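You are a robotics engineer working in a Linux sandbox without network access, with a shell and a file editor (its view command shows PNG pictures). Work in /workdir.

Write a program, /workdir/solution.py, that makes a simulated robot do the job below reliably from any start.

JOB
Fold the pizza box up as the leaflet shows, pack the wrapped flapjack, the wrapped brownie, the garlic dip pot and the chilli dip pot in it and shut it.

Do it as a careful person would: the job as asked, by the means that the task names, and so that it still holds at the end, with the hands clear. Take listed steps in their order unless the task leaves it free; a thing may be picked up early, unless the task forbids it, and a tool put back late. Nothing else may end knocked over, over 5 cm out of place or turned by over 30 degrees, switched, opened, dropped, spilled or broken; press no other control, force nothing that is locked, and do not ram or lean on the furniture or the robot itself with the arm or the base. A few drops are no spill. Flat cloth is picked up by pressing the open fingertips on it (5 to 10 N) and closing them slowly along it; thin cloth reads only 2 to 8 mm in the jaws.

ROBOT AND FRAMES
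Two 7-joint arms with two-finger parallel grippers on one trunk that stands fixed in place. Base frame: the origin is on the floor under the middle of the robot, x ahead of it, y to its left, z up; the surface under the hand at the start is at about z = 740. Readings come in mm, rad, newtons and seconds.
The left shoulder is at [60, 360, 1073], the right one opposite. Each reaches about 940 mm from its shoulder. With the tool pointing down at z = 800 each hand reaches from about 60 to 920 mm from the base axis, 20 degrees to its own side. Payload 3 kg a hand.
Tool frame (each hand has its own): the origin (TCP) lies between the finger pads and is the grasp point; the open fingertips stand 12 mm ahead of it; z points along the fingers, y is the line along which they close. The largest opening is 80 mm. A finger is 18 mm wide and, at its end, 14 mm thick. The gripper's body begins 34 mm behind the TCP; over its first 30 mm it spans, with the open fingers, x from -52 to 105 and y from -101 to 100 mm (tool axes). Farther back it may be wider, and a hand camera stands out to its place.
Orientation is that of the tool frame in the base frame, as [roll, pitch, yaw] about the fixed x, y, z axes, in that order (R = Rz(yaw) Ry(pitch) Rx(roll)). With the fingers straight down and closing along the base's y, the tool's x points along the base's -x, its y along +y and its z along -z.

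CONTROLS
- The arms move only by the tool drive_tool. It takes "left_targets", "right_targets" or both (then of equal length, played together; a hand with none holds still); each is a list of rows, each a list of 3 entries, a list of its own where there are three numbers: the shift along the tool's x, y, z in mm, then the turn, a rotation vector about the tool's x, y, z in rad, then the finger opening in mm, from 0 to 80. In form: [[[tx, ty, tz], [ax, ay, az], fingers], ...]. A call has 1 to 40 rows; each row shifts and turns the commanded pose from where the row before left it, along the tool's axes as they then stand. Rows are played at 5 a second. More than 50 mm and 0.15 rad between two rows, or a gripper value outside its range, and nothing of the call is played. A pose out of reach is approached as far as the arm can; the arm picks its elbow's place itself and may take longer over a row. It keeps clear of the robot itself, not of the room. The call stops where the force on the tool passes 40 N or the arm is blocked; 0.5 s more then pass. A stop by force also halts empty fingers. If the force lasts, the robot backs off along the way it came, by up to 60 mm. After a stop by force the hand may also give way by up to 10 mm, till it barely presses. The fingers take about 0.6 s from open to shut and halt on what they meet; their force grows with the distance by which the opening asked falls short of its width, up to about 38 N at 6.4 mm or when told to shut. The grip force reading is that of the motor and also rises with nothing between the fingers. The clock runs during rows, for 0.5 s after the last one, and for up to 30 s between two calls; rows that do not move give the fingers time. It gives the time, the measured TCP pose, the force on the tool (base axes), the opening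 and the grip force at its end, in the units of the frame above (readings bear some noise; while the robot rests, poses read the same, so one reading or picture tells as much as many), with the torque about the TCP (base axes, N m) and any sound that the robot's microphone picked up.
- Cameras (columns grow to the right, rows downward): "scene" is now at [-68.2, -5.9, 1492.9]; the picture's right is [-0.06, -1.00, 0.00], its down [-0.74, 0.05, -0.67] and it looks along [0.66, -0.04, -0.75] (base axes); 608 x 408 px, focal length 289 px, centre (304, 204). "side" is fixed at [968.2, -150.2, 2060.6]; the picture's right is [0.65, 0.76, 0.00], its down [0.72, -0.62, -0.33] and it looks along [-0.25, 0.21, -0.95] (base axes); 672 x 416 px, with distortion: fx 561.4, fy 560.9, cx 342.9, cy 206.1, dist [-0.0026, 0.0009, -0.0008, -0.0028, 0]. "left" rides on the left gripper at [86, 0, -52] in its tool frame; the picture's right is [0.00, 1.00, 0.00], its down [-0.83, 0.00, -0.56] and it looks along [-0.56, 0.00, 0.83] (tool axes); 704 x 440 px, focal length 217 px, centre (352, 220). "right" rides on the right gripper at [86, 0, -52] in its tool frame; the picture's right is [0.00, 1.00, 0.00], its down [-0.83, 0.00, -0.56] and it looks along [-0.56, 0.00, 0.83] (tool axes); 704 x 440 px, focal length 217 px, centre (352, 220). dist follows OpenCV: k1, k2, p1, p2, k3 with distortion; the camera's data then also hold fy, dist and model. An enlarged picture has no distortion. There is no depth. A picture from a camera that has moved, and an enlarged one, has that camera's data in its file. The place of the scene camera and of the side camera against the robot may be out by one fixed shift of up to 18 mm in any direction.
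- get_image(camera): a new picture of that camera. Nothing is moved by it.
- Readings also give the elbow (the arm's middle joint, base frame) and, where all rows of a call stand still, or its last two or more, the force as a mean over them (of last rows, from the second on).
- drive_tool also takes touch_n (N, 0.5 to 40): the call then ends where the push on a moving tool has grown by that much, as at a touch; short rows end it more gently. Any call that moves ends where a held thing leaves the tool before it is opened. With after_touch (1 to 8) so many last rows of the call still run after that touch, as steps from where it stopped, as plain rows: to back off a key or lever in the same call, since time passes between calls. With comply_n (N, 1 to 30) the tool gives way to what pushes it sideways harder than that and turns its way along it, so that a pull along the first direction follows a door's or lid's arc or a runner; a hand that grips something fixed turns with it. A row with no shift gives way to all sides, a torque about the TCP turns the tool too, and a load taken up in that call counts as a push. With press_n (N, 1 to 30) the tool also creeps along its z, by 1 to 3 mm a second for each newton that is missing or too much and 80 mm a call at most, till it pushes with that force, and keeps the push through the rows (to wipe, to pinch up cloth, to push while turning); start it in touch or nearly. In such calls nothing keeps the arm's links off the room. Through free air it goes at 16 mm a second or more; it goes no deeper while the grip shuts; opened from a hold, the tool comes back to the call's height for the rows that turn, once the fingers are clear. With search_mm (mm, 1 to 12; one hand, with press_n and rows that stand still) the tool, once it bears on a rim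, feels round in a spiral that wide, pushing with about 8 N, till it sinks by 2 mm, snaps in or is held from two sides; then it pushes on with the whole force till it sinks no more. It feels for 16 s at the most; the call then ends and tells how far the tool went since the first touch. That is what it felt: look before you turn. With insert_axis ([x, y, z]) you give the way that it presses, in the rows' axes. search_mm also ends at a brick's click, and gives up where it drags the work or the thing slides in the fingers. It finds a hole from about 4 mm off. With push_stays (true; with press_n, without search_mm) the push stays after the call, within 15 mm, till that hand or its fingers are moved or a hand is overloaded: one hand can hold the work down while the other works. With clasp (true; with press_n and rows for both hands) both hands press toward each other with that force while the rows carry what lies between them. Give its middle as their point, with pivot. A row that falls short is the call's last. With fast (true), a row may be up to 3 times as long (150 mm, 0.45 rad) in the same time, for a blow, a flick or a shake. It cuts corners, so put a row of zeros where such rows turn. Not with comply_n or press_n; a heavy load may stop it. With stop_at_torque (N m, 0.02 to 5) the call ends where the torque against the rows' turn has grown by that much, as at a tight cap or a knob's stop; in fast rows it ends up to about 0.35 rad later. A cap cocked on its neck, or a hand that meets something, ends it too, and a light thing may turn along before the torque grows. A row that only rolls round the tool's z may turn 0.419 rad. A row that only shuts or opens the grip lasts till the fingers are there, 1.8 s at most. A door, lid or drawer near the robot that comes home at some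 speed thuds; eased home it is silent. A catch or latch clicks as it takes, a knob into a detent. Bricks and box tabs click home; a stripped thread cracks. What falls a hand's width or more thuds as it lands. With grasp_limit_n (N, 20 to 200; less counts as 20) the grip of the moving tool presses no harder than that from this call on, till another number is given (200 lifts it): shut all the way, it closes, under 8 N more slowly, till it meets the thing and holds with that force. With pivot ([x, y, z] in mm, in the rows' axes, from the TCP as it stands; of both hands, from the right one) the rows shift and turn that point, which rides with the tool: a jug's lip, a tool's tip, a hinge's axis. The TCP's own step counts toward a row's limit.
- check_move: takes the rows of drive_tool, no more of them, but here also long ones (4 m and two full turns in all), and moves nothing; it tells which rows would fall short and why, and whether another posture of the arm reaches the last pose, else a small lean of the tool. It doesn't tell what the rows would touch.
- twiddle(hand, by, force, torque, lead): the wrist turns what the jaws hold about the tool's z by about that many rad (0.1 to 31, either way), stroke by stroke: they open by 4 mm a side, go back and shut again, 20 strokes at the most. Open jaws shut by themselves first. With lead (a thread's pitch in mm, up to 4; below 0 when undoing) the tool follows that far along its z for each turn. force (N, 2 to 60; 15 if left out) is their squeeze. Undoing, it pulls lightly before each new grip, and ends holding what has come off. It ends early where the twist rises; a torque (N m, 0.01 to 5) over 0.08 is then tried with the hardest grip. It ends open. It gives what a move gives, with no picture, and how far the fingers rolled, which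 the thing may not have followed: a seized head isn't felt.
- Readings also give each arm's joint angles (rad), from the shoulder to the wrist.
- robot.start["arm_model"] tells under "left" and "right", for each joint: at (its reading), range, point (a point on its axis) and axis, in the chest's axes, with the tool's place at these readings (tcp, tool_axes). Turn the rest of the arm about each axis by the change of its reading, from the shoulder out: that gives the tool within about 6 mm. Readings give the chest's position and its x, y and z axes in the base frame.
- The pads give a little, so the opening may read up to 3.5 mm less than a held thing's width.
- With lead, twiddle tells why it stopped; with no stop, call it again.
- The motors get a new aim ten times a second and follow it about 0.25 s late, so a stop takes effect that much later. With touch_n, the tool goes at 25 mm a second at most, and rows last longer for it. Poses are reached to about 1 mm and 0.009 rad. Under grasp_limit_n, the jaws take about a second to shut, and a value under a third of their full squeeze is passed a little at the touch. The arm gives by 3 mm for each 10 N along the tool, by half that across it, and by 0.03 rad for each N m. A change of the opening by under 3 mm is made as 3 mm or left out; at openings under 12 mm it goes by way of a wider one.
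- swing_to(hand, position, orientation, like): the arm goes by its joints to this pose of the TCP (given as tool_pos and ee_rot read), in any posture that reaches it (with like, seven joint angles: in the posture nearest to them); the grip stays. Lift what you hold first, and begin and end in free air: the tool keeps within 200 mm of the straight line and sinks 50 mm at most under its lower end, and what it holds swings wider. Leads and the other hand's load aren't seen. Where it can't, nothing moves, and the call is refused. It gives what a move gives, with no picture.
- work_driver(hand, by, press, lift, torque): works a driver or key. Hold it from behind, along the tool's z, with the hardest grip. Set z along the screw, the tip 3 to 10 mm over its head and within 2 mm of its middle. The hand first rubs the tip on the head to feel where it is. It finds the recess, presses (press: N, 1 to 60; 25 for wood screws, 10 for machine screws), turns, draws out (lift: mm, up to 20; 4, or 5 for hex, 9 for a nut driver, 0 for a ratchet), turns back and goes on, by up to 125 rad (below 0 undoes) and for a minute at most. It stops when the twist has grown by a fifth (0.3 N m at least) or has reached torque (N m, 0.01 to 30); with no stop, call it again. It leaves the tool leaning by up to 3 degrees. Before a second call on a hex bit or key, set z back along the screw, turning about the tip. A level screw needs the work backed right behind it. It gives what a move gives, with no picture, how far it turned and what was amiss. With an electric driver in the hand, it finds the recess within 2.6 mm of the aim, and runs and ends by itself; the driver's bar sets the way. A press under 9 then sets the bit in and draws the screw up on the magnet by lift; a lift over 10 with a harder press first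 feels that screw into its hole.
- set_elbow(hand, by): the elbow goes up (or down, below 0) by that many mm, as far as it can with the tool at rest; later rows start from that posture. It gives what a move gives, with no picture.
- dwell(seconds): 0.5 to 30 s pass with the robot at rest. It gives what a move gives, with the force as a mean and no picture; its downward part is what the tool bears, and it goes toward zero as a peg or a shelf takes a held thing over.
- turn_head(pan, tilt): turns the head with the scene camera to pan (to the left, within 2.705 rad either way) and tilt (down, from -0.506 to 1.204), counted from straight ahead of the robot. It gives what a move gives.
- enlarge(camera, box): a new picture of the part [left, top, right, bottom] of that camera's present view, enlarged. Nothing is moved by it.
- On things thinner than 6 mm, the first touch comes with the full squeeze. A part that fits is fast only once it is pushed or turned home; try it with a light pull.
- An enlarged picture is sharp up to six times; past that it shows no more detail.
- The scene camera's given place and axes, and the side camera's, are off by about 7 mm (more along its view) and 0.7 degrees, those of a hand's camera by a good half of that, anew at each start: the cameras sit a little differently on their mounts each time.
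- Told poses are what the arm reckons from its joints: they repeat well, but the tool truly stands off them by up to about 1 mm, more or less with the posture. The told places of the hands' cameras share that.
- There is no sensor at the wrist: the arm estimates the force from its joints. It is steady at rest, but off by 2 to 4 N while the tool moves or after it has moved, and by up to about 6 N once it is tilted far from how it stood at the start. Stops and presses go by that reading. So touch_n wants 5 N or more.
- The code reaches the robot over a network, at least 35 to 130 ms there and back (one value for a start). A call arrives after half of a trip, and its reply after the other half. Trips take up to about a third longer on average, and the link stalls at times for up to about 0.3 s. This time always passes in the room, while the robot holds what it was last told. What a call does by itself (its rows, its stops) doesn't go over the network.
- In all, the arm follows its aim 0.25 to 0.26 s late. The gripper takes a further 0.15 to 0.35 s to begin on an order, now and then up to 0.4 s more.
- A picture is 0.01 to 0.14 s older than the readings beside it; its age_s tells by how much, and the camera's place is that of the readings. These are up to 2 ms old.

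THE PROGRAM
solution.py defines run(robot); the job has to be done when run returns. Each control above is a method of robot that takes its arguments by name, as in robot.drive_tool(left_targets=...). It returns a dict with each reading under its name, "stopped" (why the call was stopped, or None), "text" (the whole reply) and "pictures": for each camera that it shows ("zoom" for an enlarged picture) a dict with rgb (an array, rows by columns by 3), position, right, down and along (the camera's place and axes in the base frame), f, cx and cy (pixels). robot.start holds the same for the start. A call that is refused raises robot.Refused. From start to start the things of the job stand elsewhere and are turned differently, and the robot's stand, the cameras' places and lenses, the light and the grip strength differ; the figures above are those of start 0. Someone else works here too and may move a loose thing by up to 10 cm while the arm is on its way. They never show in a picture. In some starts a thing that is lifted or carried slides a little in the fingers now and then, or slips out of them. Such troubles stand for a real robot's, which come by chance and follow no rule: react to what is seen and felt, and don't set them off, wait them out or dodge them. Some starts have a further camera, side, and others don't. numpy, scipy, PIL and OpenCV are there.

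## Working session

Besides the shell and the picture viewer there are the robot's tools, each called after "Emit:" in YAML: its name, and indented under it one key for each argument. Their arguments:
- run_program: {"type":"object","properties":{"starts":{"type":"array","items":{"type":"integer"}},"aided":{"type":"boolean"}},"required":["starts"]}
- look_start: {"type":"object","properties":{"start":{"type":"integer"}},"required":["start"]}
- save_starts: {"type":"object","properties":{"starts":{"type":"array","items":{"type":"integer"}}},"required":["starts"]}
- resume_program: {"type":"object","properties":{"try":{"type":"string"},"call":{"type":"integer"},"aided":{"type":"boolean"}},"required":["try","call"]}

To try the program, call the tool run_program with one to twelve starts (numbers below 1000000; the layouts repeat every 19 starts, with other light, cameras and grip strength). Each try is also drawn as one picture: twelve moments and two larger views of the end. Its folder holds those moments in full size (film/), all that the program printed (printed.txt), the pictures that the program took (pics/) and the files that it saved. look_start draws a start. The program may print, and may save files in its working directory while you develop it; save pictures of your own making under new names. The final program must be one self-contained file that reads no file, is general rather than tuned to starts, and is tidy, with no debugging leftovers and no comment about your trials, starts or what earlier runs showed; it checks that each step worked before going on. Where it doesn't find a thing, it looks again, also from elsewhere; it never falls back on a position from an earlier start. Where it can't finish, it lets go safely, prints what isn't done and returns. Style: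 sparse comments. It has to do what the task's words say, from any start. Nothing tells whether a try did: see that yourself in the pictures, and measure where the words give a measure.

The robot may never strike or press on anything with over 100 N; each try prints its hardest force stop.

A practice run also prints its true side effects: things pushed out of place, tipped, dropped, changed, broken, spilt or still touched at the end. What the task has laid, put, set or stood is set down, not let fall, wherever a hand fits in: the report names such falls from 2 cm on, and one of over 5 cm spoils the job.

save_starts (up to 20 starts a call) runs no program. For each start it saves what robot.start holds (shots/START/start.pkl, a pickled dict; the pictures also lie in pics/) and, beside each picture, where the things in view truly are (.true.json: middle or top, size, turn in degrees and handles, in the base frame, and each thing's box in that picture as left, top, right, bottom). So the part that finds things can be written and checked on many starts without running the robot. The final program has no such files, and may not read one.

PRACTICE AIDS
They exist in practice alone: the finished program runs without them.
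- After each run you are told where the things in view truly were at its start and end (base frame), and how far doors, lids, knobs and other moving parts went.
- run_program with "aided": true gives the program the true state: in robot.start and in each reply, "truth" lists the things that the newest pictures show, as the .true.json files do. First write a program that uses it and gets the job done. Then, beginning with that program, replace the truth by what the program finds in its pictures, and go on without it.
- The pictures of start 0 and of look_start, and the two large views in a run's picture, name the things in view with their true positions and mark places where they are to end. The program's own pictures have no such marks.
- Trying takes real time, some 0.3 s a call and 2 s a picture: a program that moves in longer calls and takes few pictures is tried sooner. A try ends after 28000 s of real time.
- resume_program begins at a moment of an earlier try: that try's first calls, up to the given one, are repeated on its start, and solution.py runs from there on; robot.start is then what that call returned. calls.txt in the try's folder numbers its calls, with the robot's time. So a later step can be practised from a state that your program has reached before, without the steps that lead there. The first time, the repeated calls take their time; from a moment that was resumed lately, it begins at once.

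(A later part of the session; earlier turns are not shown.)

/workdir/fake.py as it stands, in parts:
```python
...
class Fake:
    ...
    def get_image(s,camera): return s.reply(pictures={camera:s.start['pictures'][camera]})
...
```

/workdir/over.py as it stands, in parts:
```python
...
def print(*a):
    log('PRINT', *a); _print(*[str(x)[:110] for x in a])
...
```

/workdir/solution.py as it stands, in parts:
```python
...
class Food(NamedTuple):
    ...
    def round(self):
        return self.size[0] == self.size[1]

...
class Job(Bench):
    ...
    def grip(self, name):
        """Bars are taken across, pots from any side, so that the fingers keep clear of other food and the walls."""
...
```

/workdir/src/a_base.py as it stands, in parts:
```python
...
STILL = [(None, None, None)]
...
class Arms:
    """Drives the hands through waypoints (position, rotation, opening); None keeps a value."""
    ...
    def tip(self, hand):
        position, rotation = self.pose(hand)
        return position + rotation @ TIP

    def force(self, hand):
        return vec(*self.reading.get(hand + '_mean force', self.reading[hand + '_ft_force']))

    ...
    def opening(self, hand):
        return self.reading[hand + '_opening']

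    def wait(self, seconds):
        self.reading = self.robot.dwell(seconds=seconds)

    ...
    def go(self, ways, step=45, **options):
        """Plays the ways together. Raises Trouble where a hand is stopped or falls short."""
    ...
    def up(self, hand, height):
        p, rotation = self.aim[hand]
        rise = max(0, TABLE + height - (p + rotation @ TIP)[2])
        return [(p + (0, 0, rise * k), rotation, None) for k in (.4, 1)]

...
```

View /workdir/v/a.png

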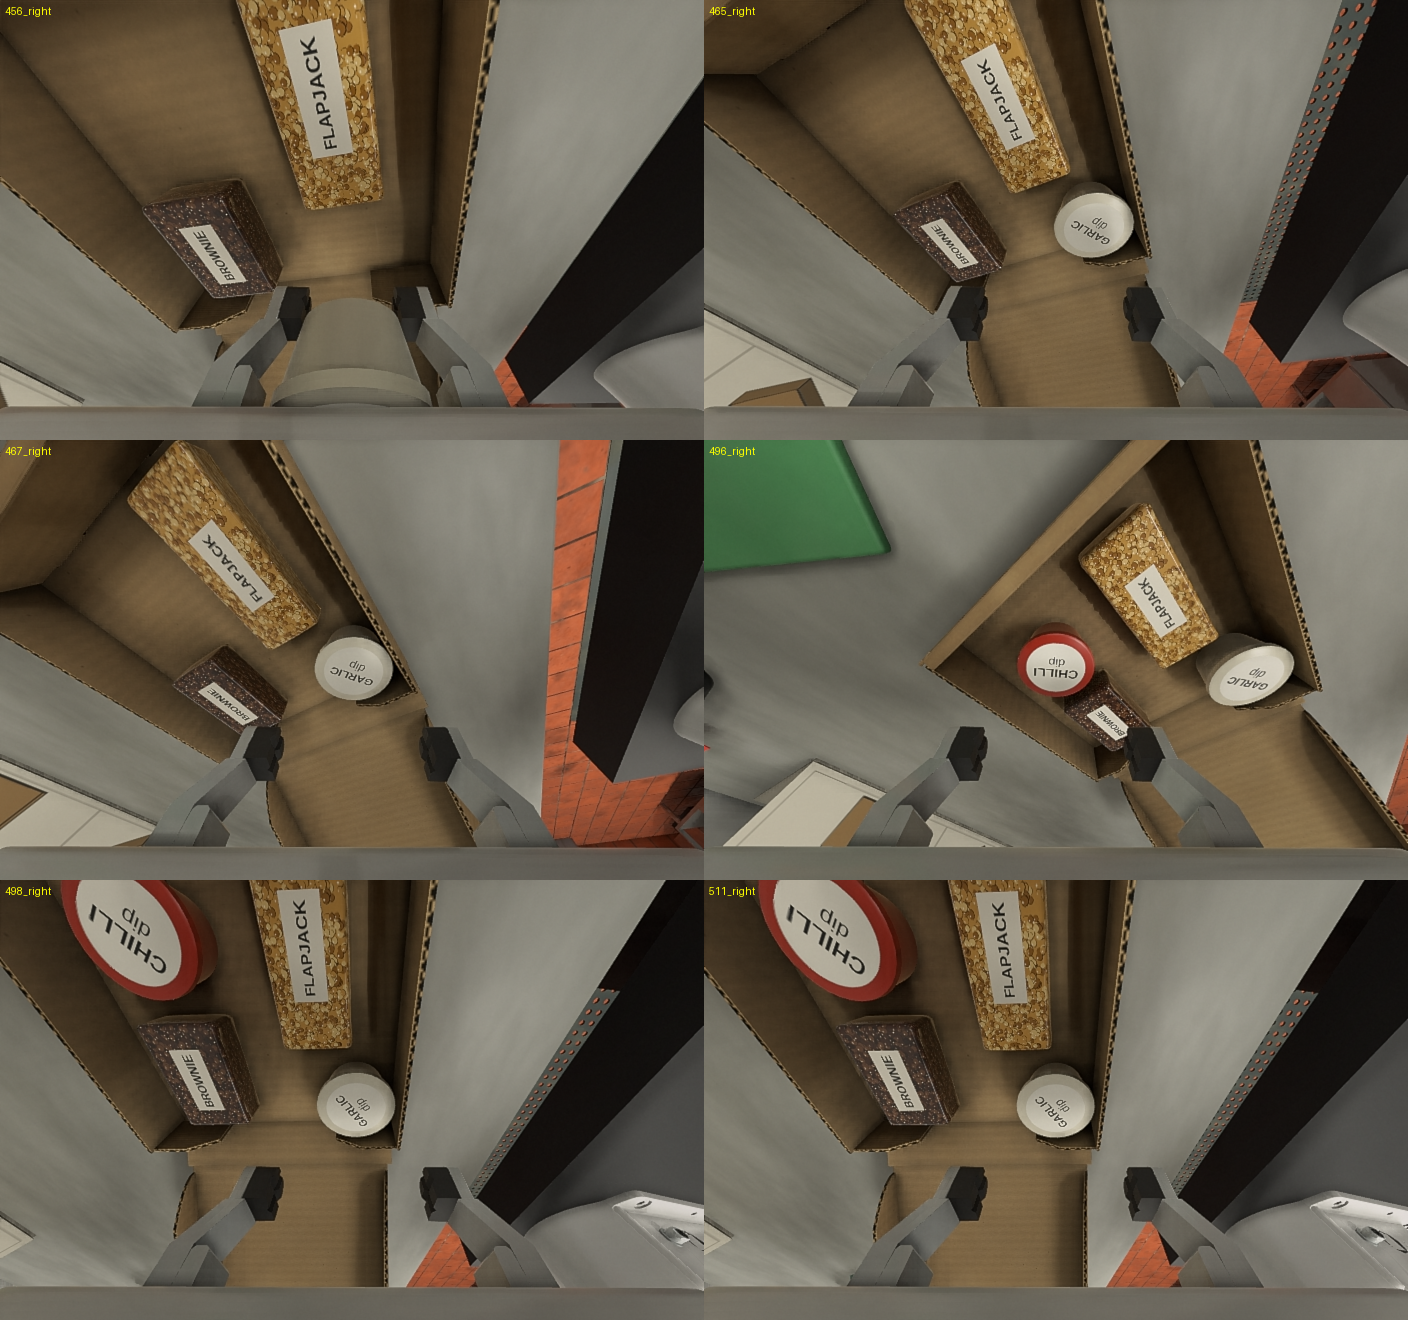

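```bash
cd /workdir; cat build; cat over.py | head -80
```

```text
#!/usr/bin/env python3
"""./build            final
   ./build dev [until=STEP] [from=RUN:STEP]"""
import sys,glob,pickle,zlib,base64
s=''.join(open(f).read() for f in sorted(glob.glob('/workdir/src/[a-f]_*.py')))
if 'dev' in sys.argv:
    o=dict(a.split('=',1) for a in sys.argv[1:] if '=' in a); R=None
    if 'from' in o:
        run,step=o['from'].split(':'); d=sorted(glob.glob(f'/workdir/runs/{run}') or glob.glob(f'/workdir/runs/{run}*'))[0]
        S=pickle.loads(zlib.decompress(open(d+'/states.pkl','rb').read())); k=[k for k in S if k.startswith(step)][0]
        R=base64.b64encode(zlib.compress(pickle.dumps((k,*S[k])))).decode(); print('resume',d[14:],'call',S[k][0],k)
    s+=open('/workdir/over.py').read()+f"UNTIL={o.get('until')!r}\nRESUME={R!r}\n"
    if 'extra' in o: s+=open(o['extra']).read()
compile(s,'solution.py','exec'); open('/workdir/solution.py','w').write(s)


# ---------------- development overlay ----------------
import sys, pickle, base64, zlib, traceback, time
np.set_printoptions(precision=1, suppress=True, linewidth=250)
_LOG = open('log.txt', 'w')
_print = print
def log(*a):
    _LOG.write(' '.join(str(x) for x in a) + '\n'); _LOG.flush()
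def print(*a):
    log('PRINT', *a); _print(*[str(x)[:110] for x in a])
SH = {'left side': 'Ls', 'right side': 'Rs', 'left front ear': 'Lfe', 'right front ear': 'Rfe', 'left back ear': 'Lbe', 'right back ear': 'Rbe', 'front wall': 'Fw', 'wall top': 'Top', 'inner wall': 'In', 'back wall': 'Bw', 'lid': 'Lid', 'left lid wing': 'Lw', 'right lid wing': 'Rw', 'lid flap': 'Fl'}
KEY = {('side', -1): 'Ls', ('side', 1): 'Rs', ('front ear', -1): 'Lfe', ('front ear', 1): 'Rfe', ('back ear', -1): 'Lbe', ('back ear', 1): 'Rbe', 'front': 'Fw', 'top': 'Top', 'inner': 'In', 'back': 'Bw', 'lid': 'Lid', ('wing', -1): 'Lw', ('wing', 1): 'Rw', 'flap': 'Fl'}
class Spy:
    def __init__(s, robot):
        s.r, s.start, s.Refused, s.n, s.job, s.true, s.last, s.t = robot, robot.start, robot.Refused, 0, None, {}, {}, 0
        s.note(robot.start); s.changes()
    def note(s, r):
        s.t = r.get('t', s.t)
        for t in r.get('truth') or []:
            k = SH.get(t['name'][10:])
            if k: s.true[k] = t['now']
            elif t['name'] == 'pizza box': s.true['box'] = vec(*t['centre'], t['yaw'], t['tilt'])
            elif 't-shirt' in t['name']: s.true['tee'] = vec(*t['centre'])
            elif t['name'] in FOOD or t['name'] == 'green board': s.true[t['name']] = vec(*t['centre'], t['yaw'], t.get('tilt', 0))
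    def changes(s):
        o = []
        for k, v in s.true.items():
            if np.abs(v - s.last.get(k, 0)).max() > 1.5:
                s.last[k] = v; o.append(f"{k.replace('wrapped ', '').replace(' dip pot', '')}={v if np.isscalar(v) else v.astype(int)}")
        return ' '.join(o)
    def where(s):
        f, o = sys._getframe(2), []
        while f:
            if f.f_globals is globals() and f.f_code.co_name not in ('go', 'run', 'carry_out', 'w', '<listcomp>', '<dictcomp>', '_run'): o.append(f'{f.f_code.co_name}:{f.f_lineno}')
            f = f.f_back
        return '<'.join(o[:2])
    def __getattr__(s, name):
        def call(**kw):
            s.n += 1
            try: r = getattr(s.r, name)(**kw)
            except s.Refused as e:
                log(f'[{s.n}] REFUSED', name, s.where(), e); raise
            s.note(r)
            if name in ('drive_tool', 'dwell', 'swing_to'):
                B, o = s.job.box, []
                for h in HANDS:
                    F = vec(*r.get(h + '_mean force', r[h + '_ft_force'])) @ B.axes
                    if h + '_targets' in kw or kw.get('hand') == h:
                        R = Rotation.from_euler('xyz', r[h + '_ee_rot']).as_matrix()
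                        o.append(f"{h[0]}{B.local(r[h + '_tool_pos'] + R @ TIP).round().astype(int)}F{F.round().astype(int)}o{r[h + '_opening']:.0f}" + (f"g{r[h + '_finger_force']:.0f}" if r[h + '_finger_force'] > 3 else ''))
                    elif norm(F) > 7: o.append(f'({h[0]}F{F.round().astype(int)})')
                if name == 'swing_to': o.append(str(np.round(r[kw['hand'] + '_joint angles'], 1)))
                extra = [l for l in r['text'].split('\n') if l and not l.startswith(('t:', 'left_', 'right_', 'chest', 'head', 'left joints', 'right joints', 'stops so far'))]
                log(f"[{s.n} {s.t:.0f}] {s.where()}", *o, ('STOP ' + r['stopped'][:100]) if r['stopped'] else '', extra or '', s.changes())
            return r
        return call
def _err(j):
    t = j.robot.true.get('box')
    return '' if t is None else f'err {np.r_[(j.box.origin - t[:3])[:2], wrap(j.box.yaw - t[3])]}'
def _wrap(cls, name, after):
    f = getattr(cls, name)
    def w(j, *a, **k):
        try: r = f(j, *a, **k)
        except Exception as e:
            log(f'  ## {name} raised {type(e).__name__} {e}'); raise
        after(j, r, *a); return r
    setattr(cls, name, w)
AG = []
_agreement = agreement
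def agreement(views, box):
    AG.append(round(float(_agreement(views, box)), 2)); return AG[-1]
def _ag():
    o = list(AG); AG.clear(); return o
_wrap(Bench, 'calibrate', lambda j, r: log('  == calibrate', j.box.place, _err(j), _ag(), j.errors))
_covered = covered
def covered(views, box):
    c = _covered(views, box); log('  == covered', len(c), *((box.local(c).min(0), box.local(c).max(0)) if len(c) else ())); return c
_wrap(Bench, 'survey', lambda j, r, *c: log(f'  == survey @{j.robot.n}', j.box.place, _err(j), _ag(), *[f"{KEY[k]} {j.angle(k):.0f}/{j.robot.true.get(KEY[k])}" for k in c], j.robot.changes()))
_wrap(Bench, 'glance', lambda j, r, *c: log(f'  == glance @{j.robot.n}', _err(j), _ag(), j.robot.changes()))
```

```bash
cd /workdir; grep -h -A12 'pick_up' runs/074_start39/log.txt | grep -E 'pick_up|set_down' | cut -c1-170 | head -50
cat > probe.py <<'E'

def run(robot):
    arms = Arms(robot)
    def say(tag):
        r = arms.reading
        t = [(np.round(t['centre'],1).tolist(), round(t.get('tilt',0))) for t in r.get('truth') or [] if 'garlic' in t['name']]
        print(tag, arms.tip('right').round(1), 'open', r['right_opening'], 'grip', r['right_finger_force'], 'F', arms.force('right').round(1), t, r.get('stopped'))
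    say('start')
    p, R = arms.aim['right']
    arms.go({'right': [(None, None, arms.opening('right') + 9)] + STILL * 2}); say('opened')
    robot.get_image(camera='right')
    arms.go({'right': [(p + (0, 0, 20), None, None)]}, step=25, grasp_limit_n=200); say('up20')
    robot.get_image(camera='right')
    arms.go({'right': [(p + (0, 0, 40), None, None)]}, step=25); say('up40')
    robot.get_image(camera='right')
    arms.go({'right': [(p + (0, 0, 80), None, None)]}, step=25); say('up80')
    robot.get_image(camera='right')
E
cat src/a_base.py probe.py > solution.py
```

```text
[345 544] pick_up:1207<stow:1234 r[  90 -298   61]F[1 0 0]o56   
[346 547] pick_up:1208<stow:1234 r[  90 -297   17]F[ 1  0 -1]o56   
[347 549] pick_up:1209<stow:1234 r[  90 -297   17]F[ 1  0 -1]o42g18   
[352 556] travel:196<set_down:1219 r[-38 -25  56]F[ 0  0 -2]o42g18   
[353 558] set_down:1220<stow:1239 r[-38 -25  22]F[ 1  1 -1]o42g19   flapjack=[412  86 766  97   0]
[354 559] set_down:1223<stow:1239 r[-38 -25  17]F[ 1  0 -1]o42g18   flapjack=[412  86 761  97   0]
[355 560] set_down:1223<stow:1239 r[-38 -25  13]F[ 2  1 -1]o42g18   flapjack=[412  86 757  97   0]
[356 561] set_down:1223<stow:1239 r[-38 -25  10]F[0 1 1]o42g18   flapjack=[412  86 754  97   0]
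[357 563] set_down:1226<stow:1239 r[-38 -25  10]F[0 1 0]o51   
[358 565] set_down:1227<stow:1239 r[-38 -25  89]F[ 1  0 -2]o51   
[373 582] pick_up:1207<stow:1234 r[  35 -351   61]F[ 1  0 -2]o60   
[374 584] pick_up:1208<stow:1234 r[  35 -351   17]F[3 0 0]o60   
[375 586] pick_up:1209<stow:1234 r[  35 -351   17]F[3 0 0]o46g18   
[380 592] travel:196<set_down:1219 r[40 41 56]F[ 0  0 -1]o46g18   
[381 594] set_down:1220<stow:1239 r[40 41 22]F[ 1  1 -1]o46g18   brownie=[481 162 768  98   0]
[382 595] set_down:1223<stow:1239 r[40 41 17]F[ 2  1 -2]o46g18   brownie=[481 162 763  98   0]
[383 596] set_down:1223<stow:1239 r[40 41 13]F[ 2 -1 -2]o46g18   brownie=[481 162 759  98   0]
[384 598] set_down:1223<stow:1239 r[40 41 10]F[1 1 0]o46g18   brownie=[481 162 756  98   0]
[385 599] set_down:1226<stow:1239 r[40 41  9]F[1 0 0]o55   
[386 600] set_down:1227<stow:1239 r[39 41 89]F[ 1  1 -2]o55   
[395 610] pick_up:1207<stow:1234 r[ 178 -271   61]F[-1  0  0]o67   
[396 612] pick_up:1208<stow:1234 r[ 178 -271   17]F[1 0 0]o67   
[397 615] pick_up:1209<stow:1234 r[ 178 -271   17]F[1 0 0]o48g17   
[402 621] travel:196<set_down:1219 r[-35  57  55]F[ 0  1 -2]o48g17   
[403 622] set_down:1220<stow:1239 r[-35  56  22]F[ 0  2 -2]o48g17   garlic=[404 165 770 149   0]
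[404 624] set_down:1223<stow:1239 r[-35  56  16]F[ 0  1 -3]o48g17   garlic=[404 166 765 149   0]
[405 625] set_down:1223<stow:1239 r[-35  57  13]F[ 0  0 -2]o48g17   garlic=[404 166 761 149   0]
[406 626] set_down:1223<stow:1239 r[-35  57  10]F[ 1  1 -1]o48g17   garlic=[404 166 758 149   0]
[407 627] set_down:1226<stow:1239 r[-35  56   9]F[ 0  1 -1]o56   
[408 629] set_down:1227<stow:1239 r[-35  56  88]F[1 0 0]o56   
[415 637] pick_up:1207<stow:1234 r[ 119 -211   61]F[2 1 2]o67   
[416 640] pick_up:1208<stow:1234 r[ 119 -210   17]F[ 1  0 -2]o67   
[417 642] pick_up:1209<stow:1234 r[ 120 -210   17]F[1 0 0]o48g17   chilli=[593 -79 765 142   0]
[422 647] travel:196<set_down:1219 r[ 34 -34  55]F[ 2  1 -3]o48g18   
[423 649] set_down:1220<stow:1239 r[ 34 -34  22]F[ 1 -1 -2]o48g17   chilli=[485  85 770 133   0]
[424 650] set_down:1223<stow:1239 r[ 34 -34  17]F[1 0 0]o48g18   chilli=[485  85 765 134   0]
[425 651] set_down:1223<stow:1239 r[ 34 -33  13]F[ 1  0 -1]o48g17   chilli=[485  85 761 134   0]
[426 652] set_down:1223<stow:1239 r[ 34 -34  10]F[1 0 1]o48g17   chilli=[485  85 758 134   0]
[427 654] set_down:1226<stow:1239 r[ 34 -34   9]F[1 0 0]o57   
[428 655] set_down:1227<stow:1239 r[ 34 -34  89]F[ 1  0 -2]o57   
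```

Emit:
resume_program:
  try: "083_start102"
  call: 422
  aided: true

```text
start 102: the program ran to its end; ended at 676 s after 8 calls; force stops 0; side effects: garlic dip is still touched; picture: runs/084_start102/film.png
truly, at the start (base frame, mm): pizza box middle [605.0, 203.0, 741.0], turned 90.0 degrees; wrapped flapjack middle [553.0, -177.0, 761.0], turned -30.0 degrees; pizza box inside top [603.0, 203.0, 743.0], turned 90.0 degrees; wrapped brownie middle [591.0, -110.0, 763.0], turned -30.0 degrees; garlic dip pot middle [476.0, -226.0, 765.0], turned -30.0 degrees; chilli dip pot middle [549.0, -268.0, 765.0], turned -30.0 degrees; green board middle [552.0, -178.0, 745.0], turned -30.0 degrees; small flame crown middle [515.0, -410.0, 757.0], turned -90.0 degrees; pizza box front wall middle [721.0, 203.0, 741.0], turned to -0.0 degrees (shut 90.0, open 0.0); burner cap middle [595.0, -410.0, 748.0], turned -90.0 degrees; pizza box wall top middle [744.0, 203.0, 741.0], turned to 0.0 degrees (shut 90.0, open 0.0); pizza box inner wall middle [766.0, 203.0, 741.0], turned to 0.0 degrees (shut 90.0, open 0.0); pizza box left side middle [605.0, 92.0, 741.0], turned to 0.0 degrees (shut 90.0, open 0.0); pizza box right side middle [604.0, 314.0, 741.0], turned to 0.0 degrees (shut 90.0, open 0.0); pizza box left front ear middle [722.0, 92.0, 741.0], turned to 0.0 degrees (shut 90.0, open 0.0); pizza box right front ear middle [722.0, 314.0, 741.0], turned to 0.0 degrees (shut 90.0, open 0.0)
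truly, at the end (base frame, mm): pizza box middle [456.0, 103.0, 741.0], turned 6.0 degrees; wrapped flapjack middle [421.0, 73.0, 754.0], turned -83.0 degrees; pizza box inside top [456.0, 105.0, 743.0], turned 6.0 degrees; wrapped brownie middle [491.0, 149.0, 756.0], turned -84.0 degrees; garlic dip pot middle [414.0, 155.0, 835.0], turned -37.0 degrees; chilli dip pot middle [549.0, -268.0, 765.0], turned -30.0 degrees; pizza box left back ear middle [377.0, 188.0, 761.0], turned to 89.4 degrees (shut 90.0, open 0.0); pizza box left side middle [365.0, 93.0, 761.0], turned to 90.2 degrees (shut 90.0, open 0.0); pizza box back wall middle [444.0, 216.0, 752.0], turned to 30.7 degrees (shut 90.0, open 0.0); pizza box right back ear middle [515.0, 203.0, 761.0], turned to 90.2 degrees (shut 90.0, open 0.0); pizza box left lid wing middle [349.0, 298.0, 821.0], turned to 99.3 degrees (shut 90.0, open 0.0); pizza box right side middle [547.0, 113.0, 761.0], turned to 89.2 degrees (shut 90.0, open 0.0); pizza box lid middle [433.0, 312.0, 806.0], turned to -1.3 degrees (shut 90.0, open 0.0); pizza box wall top middle [466.0, 10.0, 781.0], turned to 79.6 degrees (shut 90.0, open 0.0); pizza box lid flap middle [424.0, 390.0, 867.0], turned to 63.4 degrees (shut 90.0, open 0.0); pizza box inner wall middle [466.0, 14.0, 763.0], turned to 99.2 degrees (shut 90.0, open 0.0)
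truly, parts that move: pizza box front wall turns from 90 (shut) to 0 (open) degrees: -0 at the start, -0 to 91.4 on the way, 89.3 at the end; pizza box wall top turns from 90 (shut) to 0 (open) degrees: 0 at the start, 0 to 98 on the way, 79.6 at the end; pizza box inner wall turns from 90 (shut) to 0 (open) degrees: 0 at the start, 0 to 108.9 on the way, 99.2 at the end; pizza box left side turns from 90 (shut) to 0 (open) degrees: 0 at the start, 0 to 157.8 on the way, 90.2 at the end; pizza box right side turns from 90 (shut) to 0 (open) degrees: 0 at the start, 0 to 158.5 on the way, 89.2 at the end; pizza box left front ear turns from 90 (shut) to 0 (open) degrees: 0 at the start, -67.8 to 157.5 on the way, 89.5 at the end; pizza box right front ear turns from 90 (shut) to 0 (open) degrees: 0 at the start, -67.9 to 155.8 on the way, 89.5 at the end; pizza box right back ear turns from 90 (shut) to 0 (open) degrees: 0 at the start, -72.4 to 157.3 on the way, 90.2 at the end
start [413.  154.  746.9] open 39.6 grip 16.6 F [0.4 2.  1.3] [([414.0, 155.0, 778.0], 1)] None
opened [413. 154. 747.] open 48.6 grip 0.0 F [0.4 2.  1.7] [([414.0, 155.0, 758.0], 0)] None
up20 [413.4 153.5 766.2] open 48.8 grip 0.3 F [1.5 1.9 0.7] [([414.0, 155.0, 774.0], 0)] None
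up40 [411.9 154.1 787.3] open 48.8 grip 0.7 F [0.5 0.9 1.9] [([413.0, 155.0, 795.0], 0)] None
up80 [413.6 153.8 827. ] open 48.8 grip 0.1 F [0.6 0.  1.6] [([414.0, 155.0, 835.0], 0)] None
```

```bash
cd /workdir; python3 - <<'E'
from PIL import Image, ImageDraw
names=['487_right','517_left','518_right','536_right','542_left','543_right']
W,H=704,440
im=Image.new('RGB',(W*2,H*3))
for i,n in enumerate(names):
    p=Image.open(f'runs/083_start102/pics/{n}.png').convert('RGB')
    ImageDraw.Draw(p).text((5,5),n,fill=(255,255,0))
    im.paste(p,((i%2)*W,(i//2)*H))
im.save('v/a.png')
E
sed -n 470,530p runs/083_start102/calls.txt | tr '\n' ';'
```

```text
470 737.0 s drive_tool;471 737.2 s get_image;472 738.7 s drive_tool;473 741.3 s drive_tool;474 747.3 s drive_tool;475 748.8 s drive_tool;476 750.2 s drive_tool;477 750.3 s get_image;478 750.5 s get_image;479 752.8 s dwell;480 754.2 s drive_tool;481 755.8 s drive_tool;482 757.0 s drive_tool;483 758.3 s drive_tool;484 759.5 s drive_tool;485 760.9 s drive_tool;486 762.4 s drive_tool;487 763.8 s drive_tool;488 765.2 s drive_tool;489 768.5 s drive_tool;490 768.6 s get_image;491 768.8 s get_image;492 768.9 s get_image;493 772.1 s drive_tool;494 772.2 s get_image;495 773.6 s drive_tool;496 773.8 s get_image;497 775.2 s drive_tool;498 777.8 s drive_tool;499 783.9 s drive_tool;500 785.3 s drive_tool;501 786.7 s drive_tool;502 786.8 s get_image;503 787.0 s get_image;504 789.2 s dwell;505 790.7 s drive_tool;506 792.3 s drive_tool;507 793.5 s drive_tool;508 794.8 s drive_tool;509 796.0 s drive_tool;510 797.4 s drive_tool;511 798.9 s drive_tool;512 800.3 s drive_tool;513 801.7 s drive_tool;514 805.0 s drive_tool;515 805.1 s get_image;516 805.3 s get_image;517 805.4 s get_image;518 807.1 s drive_tool;519 808.5 s drive_tool;
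```

View /workdir/v/a.png

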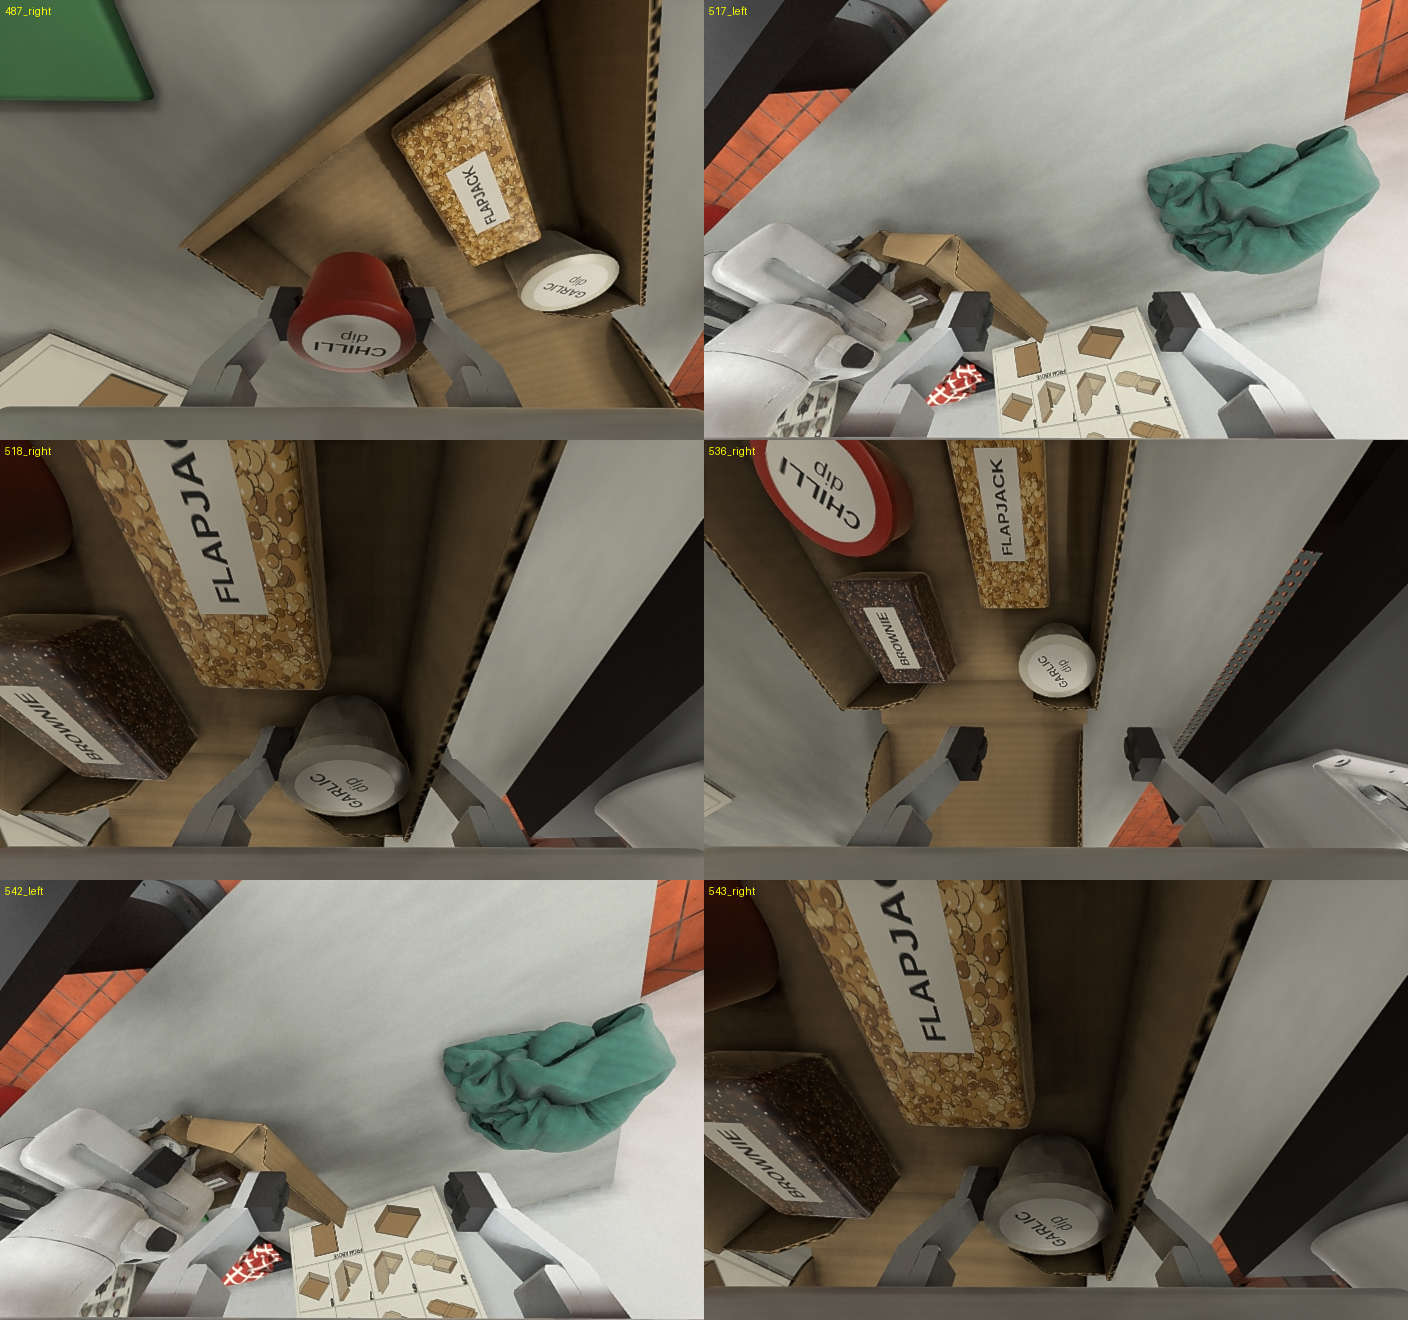

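```bash
cd /workdir; cat > probe.py <<'E'

def run(robot):
    arms = Arms(robot)
    arms.grip['right'] = 67
    def say(tag):
        t = robot.get_image(camera='right')
        r = arms.reading
        t = [(np.round(t['centre'],1).tolist(), round(t.get('tilt',0))) for t in t.get('truth') or [] if 'garlic' in t['name']]
        print(tag, arms.tip('right').round(1), 'open', r['right_opening'], 'grip', r['right_finger_force'], 'F', arms.force('right').round(1), t, r.get('stopped'))
    say('start')
    p, R = arms.aim['right']
    arms.go({'right': [(None, None, 0)] + STILL * 2}, grasp_limit_n=20); say('shut')
    arms.go({'right': arms.up('right', 55)}, step=15); say('up')
    arms.wait(2); say('waited')
E
cat src/a_base.py probe.py > solution.py
```

```text
(no output)
```

Emit:
resume_program:
  try: "083_start102"
  call: 412
  aided: true

```text
start 102: the program ran to its end; ended at 664 s after 7 calls; force stops 0; side effects: garlic dip is still touched; picture: runs/085_start102/film.png
truly, at the start (base frame, mm): pizza box middle [605.0, 203.0, 741.0], turned 90.0 degrees; wrapped flapjack middle [553.0, -177.0, 761.0], turned -30.0 degrees; pizza box inside top [603.0, 203.0, 743.0], turned 90.0 degrees; wrapped brownie middle [591.0, -110.0, 763.0], turned -30.0 degrees; garlic dip pot middle [476.0, -226.0, 765.0], turned -30.0 degrees; chilli dip pot middle [549.0, -268.0, 765.0], turned -30.0 degrees; green board middle [552.0, -178.0, 745.0], turned -30.0 degrees; small flame crown middle [515.0, -410.0, 757.0], turned -90.0 degrees; pizza box front wall middle [721.0, 203.0, 741.0], turned to -0.0 degrees (shut 90.0, open 0.0); burner cap middle [595.0, -410.0, 748.0], turned -90.0 degrees; pizza box wall top middle [744.0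, 203.0, 741.0], turned to 0.0 degrees (shut 90.0, open 0.0); pizza box inner wall middle [766.0, 203.0, 741.0], turned to 0.0 degrees (shut 90.0, open 0.0); pizza box left side middle [605.0, 92.0, 741.0], turned to 0.0 degrees (shut 90.0, open 0.0); pizza box right side middle [604.0, 314.0, 741.0], turned to 0.0 degrees (shut 90.0, open 0.0); pizza box left front ear middle [722.0, 92.0, 741.0], turned to 0.0 degrees (shut 90.0, open 0.0); pizza box right front ear middle [722.0, 314.0, 741.0], turned to 0.0 degrees (shut 90.0, open 0.0)
truly, at the end (base frame, mm): pizza box middle [456.0, 103.0, 741.0], turned 6.0 degrees; wrapped flapjack middle [421.0, 73.0, 754.0], turned -83.0 degrees; pizza box inside top [456.0, 105.0, 743.0], turned 6.0 degrees; wrapped brownie middle [491.0, 149.0, 756.0], turned -84.0 degrees; garlic dip pot middle [475.0, -226.0, 804.0], turned -30.0 degrees; chilli dip pot middle [549.0, -268.0, 765.0], turned -30.0 degrees; green board middle [552.0, -178.0, 745.0], turned -30.0 degrees; pizza box lid flap middle [424.0, 390.0, 867.0], turned to 63.4 degrees (shut 90.0, open 0.0); small flame crown middle [515.0, -410.0, 757.0], turned -90.0 degrees; burner cap middle [595.0, -410.0, 748.0], turned -90.0 degrees; pizza box front wall middle [467.0, 7.0, 761.0], turned to 89.3 degrees (shut 90.0, open 0.0); pizza box wall top middle [466.0, 10.0, 781.0], turned to 79.6 degrees (shut 90.0, open 0.0); pizza box inner wall middle [466.0, 14.0, 763.0], turned to 99.2 degrees (shut 90.0, open 0.0); pizza box left front ear middle [400.0, 3.0, 761.0], turned to 89.5 degrees (shut 90.0, open 0.0); pizza box right front ear middle [533.0, 18.0, 761.0], turned to 89.5 degrees (shut 90.0, open 0.0); pizza box lid middle [433.0, 312.0, 806.0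], turned to -1.3 degrees (shut 90.0, open 0.0)
truly, parts that move: pizza box front wall turns from 90 (shut) to 0 (open) degrees: -0 at the start, -0 to 91.4 on the way, 89.3 at the end; pizza box wall top turns from 90 (shut) to 0 (open) degrees: 0 at the start, 0 to 98 on the way, 79.6 at the end; pizza box inner wall turns from 90 (shut) to 0 (open) degrees: 0 at the start, 0 to 108.9 on the way, 99.2 at the end; pizza box left side turns from 90 (shut) to 0 (open) degrees: 0 at the start, 0 to 157.8 on the way, 90.2 at the end; pizza box right side turns from 90 (shut) to 0 (open) degrees: 0 at the start, 0 to 158.5 on the way, 89.2 at the end; pizza box left front ear turns from 90 (shut) to 0 (open) degrees: 0 at the start, -67.8 to 157.5 on the way, 89.5 at the end; pizza box right front ear turns from 90 (shut) to 0 (open) degrees: 0 at the start, -67.9 to 155.8 on the way, 89.5 at the end; pizza box right back ear turns from 90 (shut) to 0 (open) degrees: 0 at the start, -72.4 to 157.3 on the way, 90.2 at the end
start [ 475.6 -227.   755.1] open 67.0 grip 0.1 F [0.2 1.2 2.1] [([476.0, -226.0, 765.0], 0)] None
shut [ 475.7 -226.9  755.3] open 46.8 grip 18.3 F [0.  1.1 3.5] [([476.0, -226.0, 765.0], 0)] None
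up [ 475.1 -227.2  794.2] open 46.5 grip 17.0 F [ 0.3  1.  -0.8] [([475.0, -226.0, 804.0], 0)] None
waited [ 475.1 -227.1  794.5] open 46.5 grip 18.2 F [-0.   1.  -0.7] [([475.0, -226.0, 804.0], 0)] None
```

```bash
cd /workdir; python3 - <<'E'
from ed import *
import inspect, ed
print(inspect.getsource(ed))
E
grep -n "set_down\|pick_up\|let_go" src/*.py
```

```text
def sub(p,*pairs):
    p='/workdir/src/'+[f for f in __import__('os').listdir('/workdir/src') if f[0]==p][0] if len(p)==1 else p
    s=open(p).read()
    for a,b in pairs:
        assert a in s,a
        s=s.replace(a,b)
    open(p,'w').write(s)
def between(p,a,b,new):
    p='/workdir/src/'+[f for f in __import__('os').listdir('/workdir/src') if f[0]==p][0] if len(p)==1 else p
    s=open(p).read(); i=s.index(a); j=s.index(b,i) if b else len(s); open(p,'w').write(s[:i]+new+s[j:])

src/e_bench.py:110:    def let_go(self):
src/e_bench.py:135:                self.let_go()
src/f_job.py:282:    def pick_up(self, place, width):
src/f_job.py:293:    def set_down(self, place):
src/f_job.py:314:        self.pick_up(grip.frame, FOOD[name].size[1])
src/f_job.py:319:            self.set_down(goal)
src/f_job.py:323:                self.set_down(grip.frame)
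src/f_job.py:443:                self.let_go()
src/f_job.py:457:                self.let_go()
src/f_job.py:480:        job.let_go()
```

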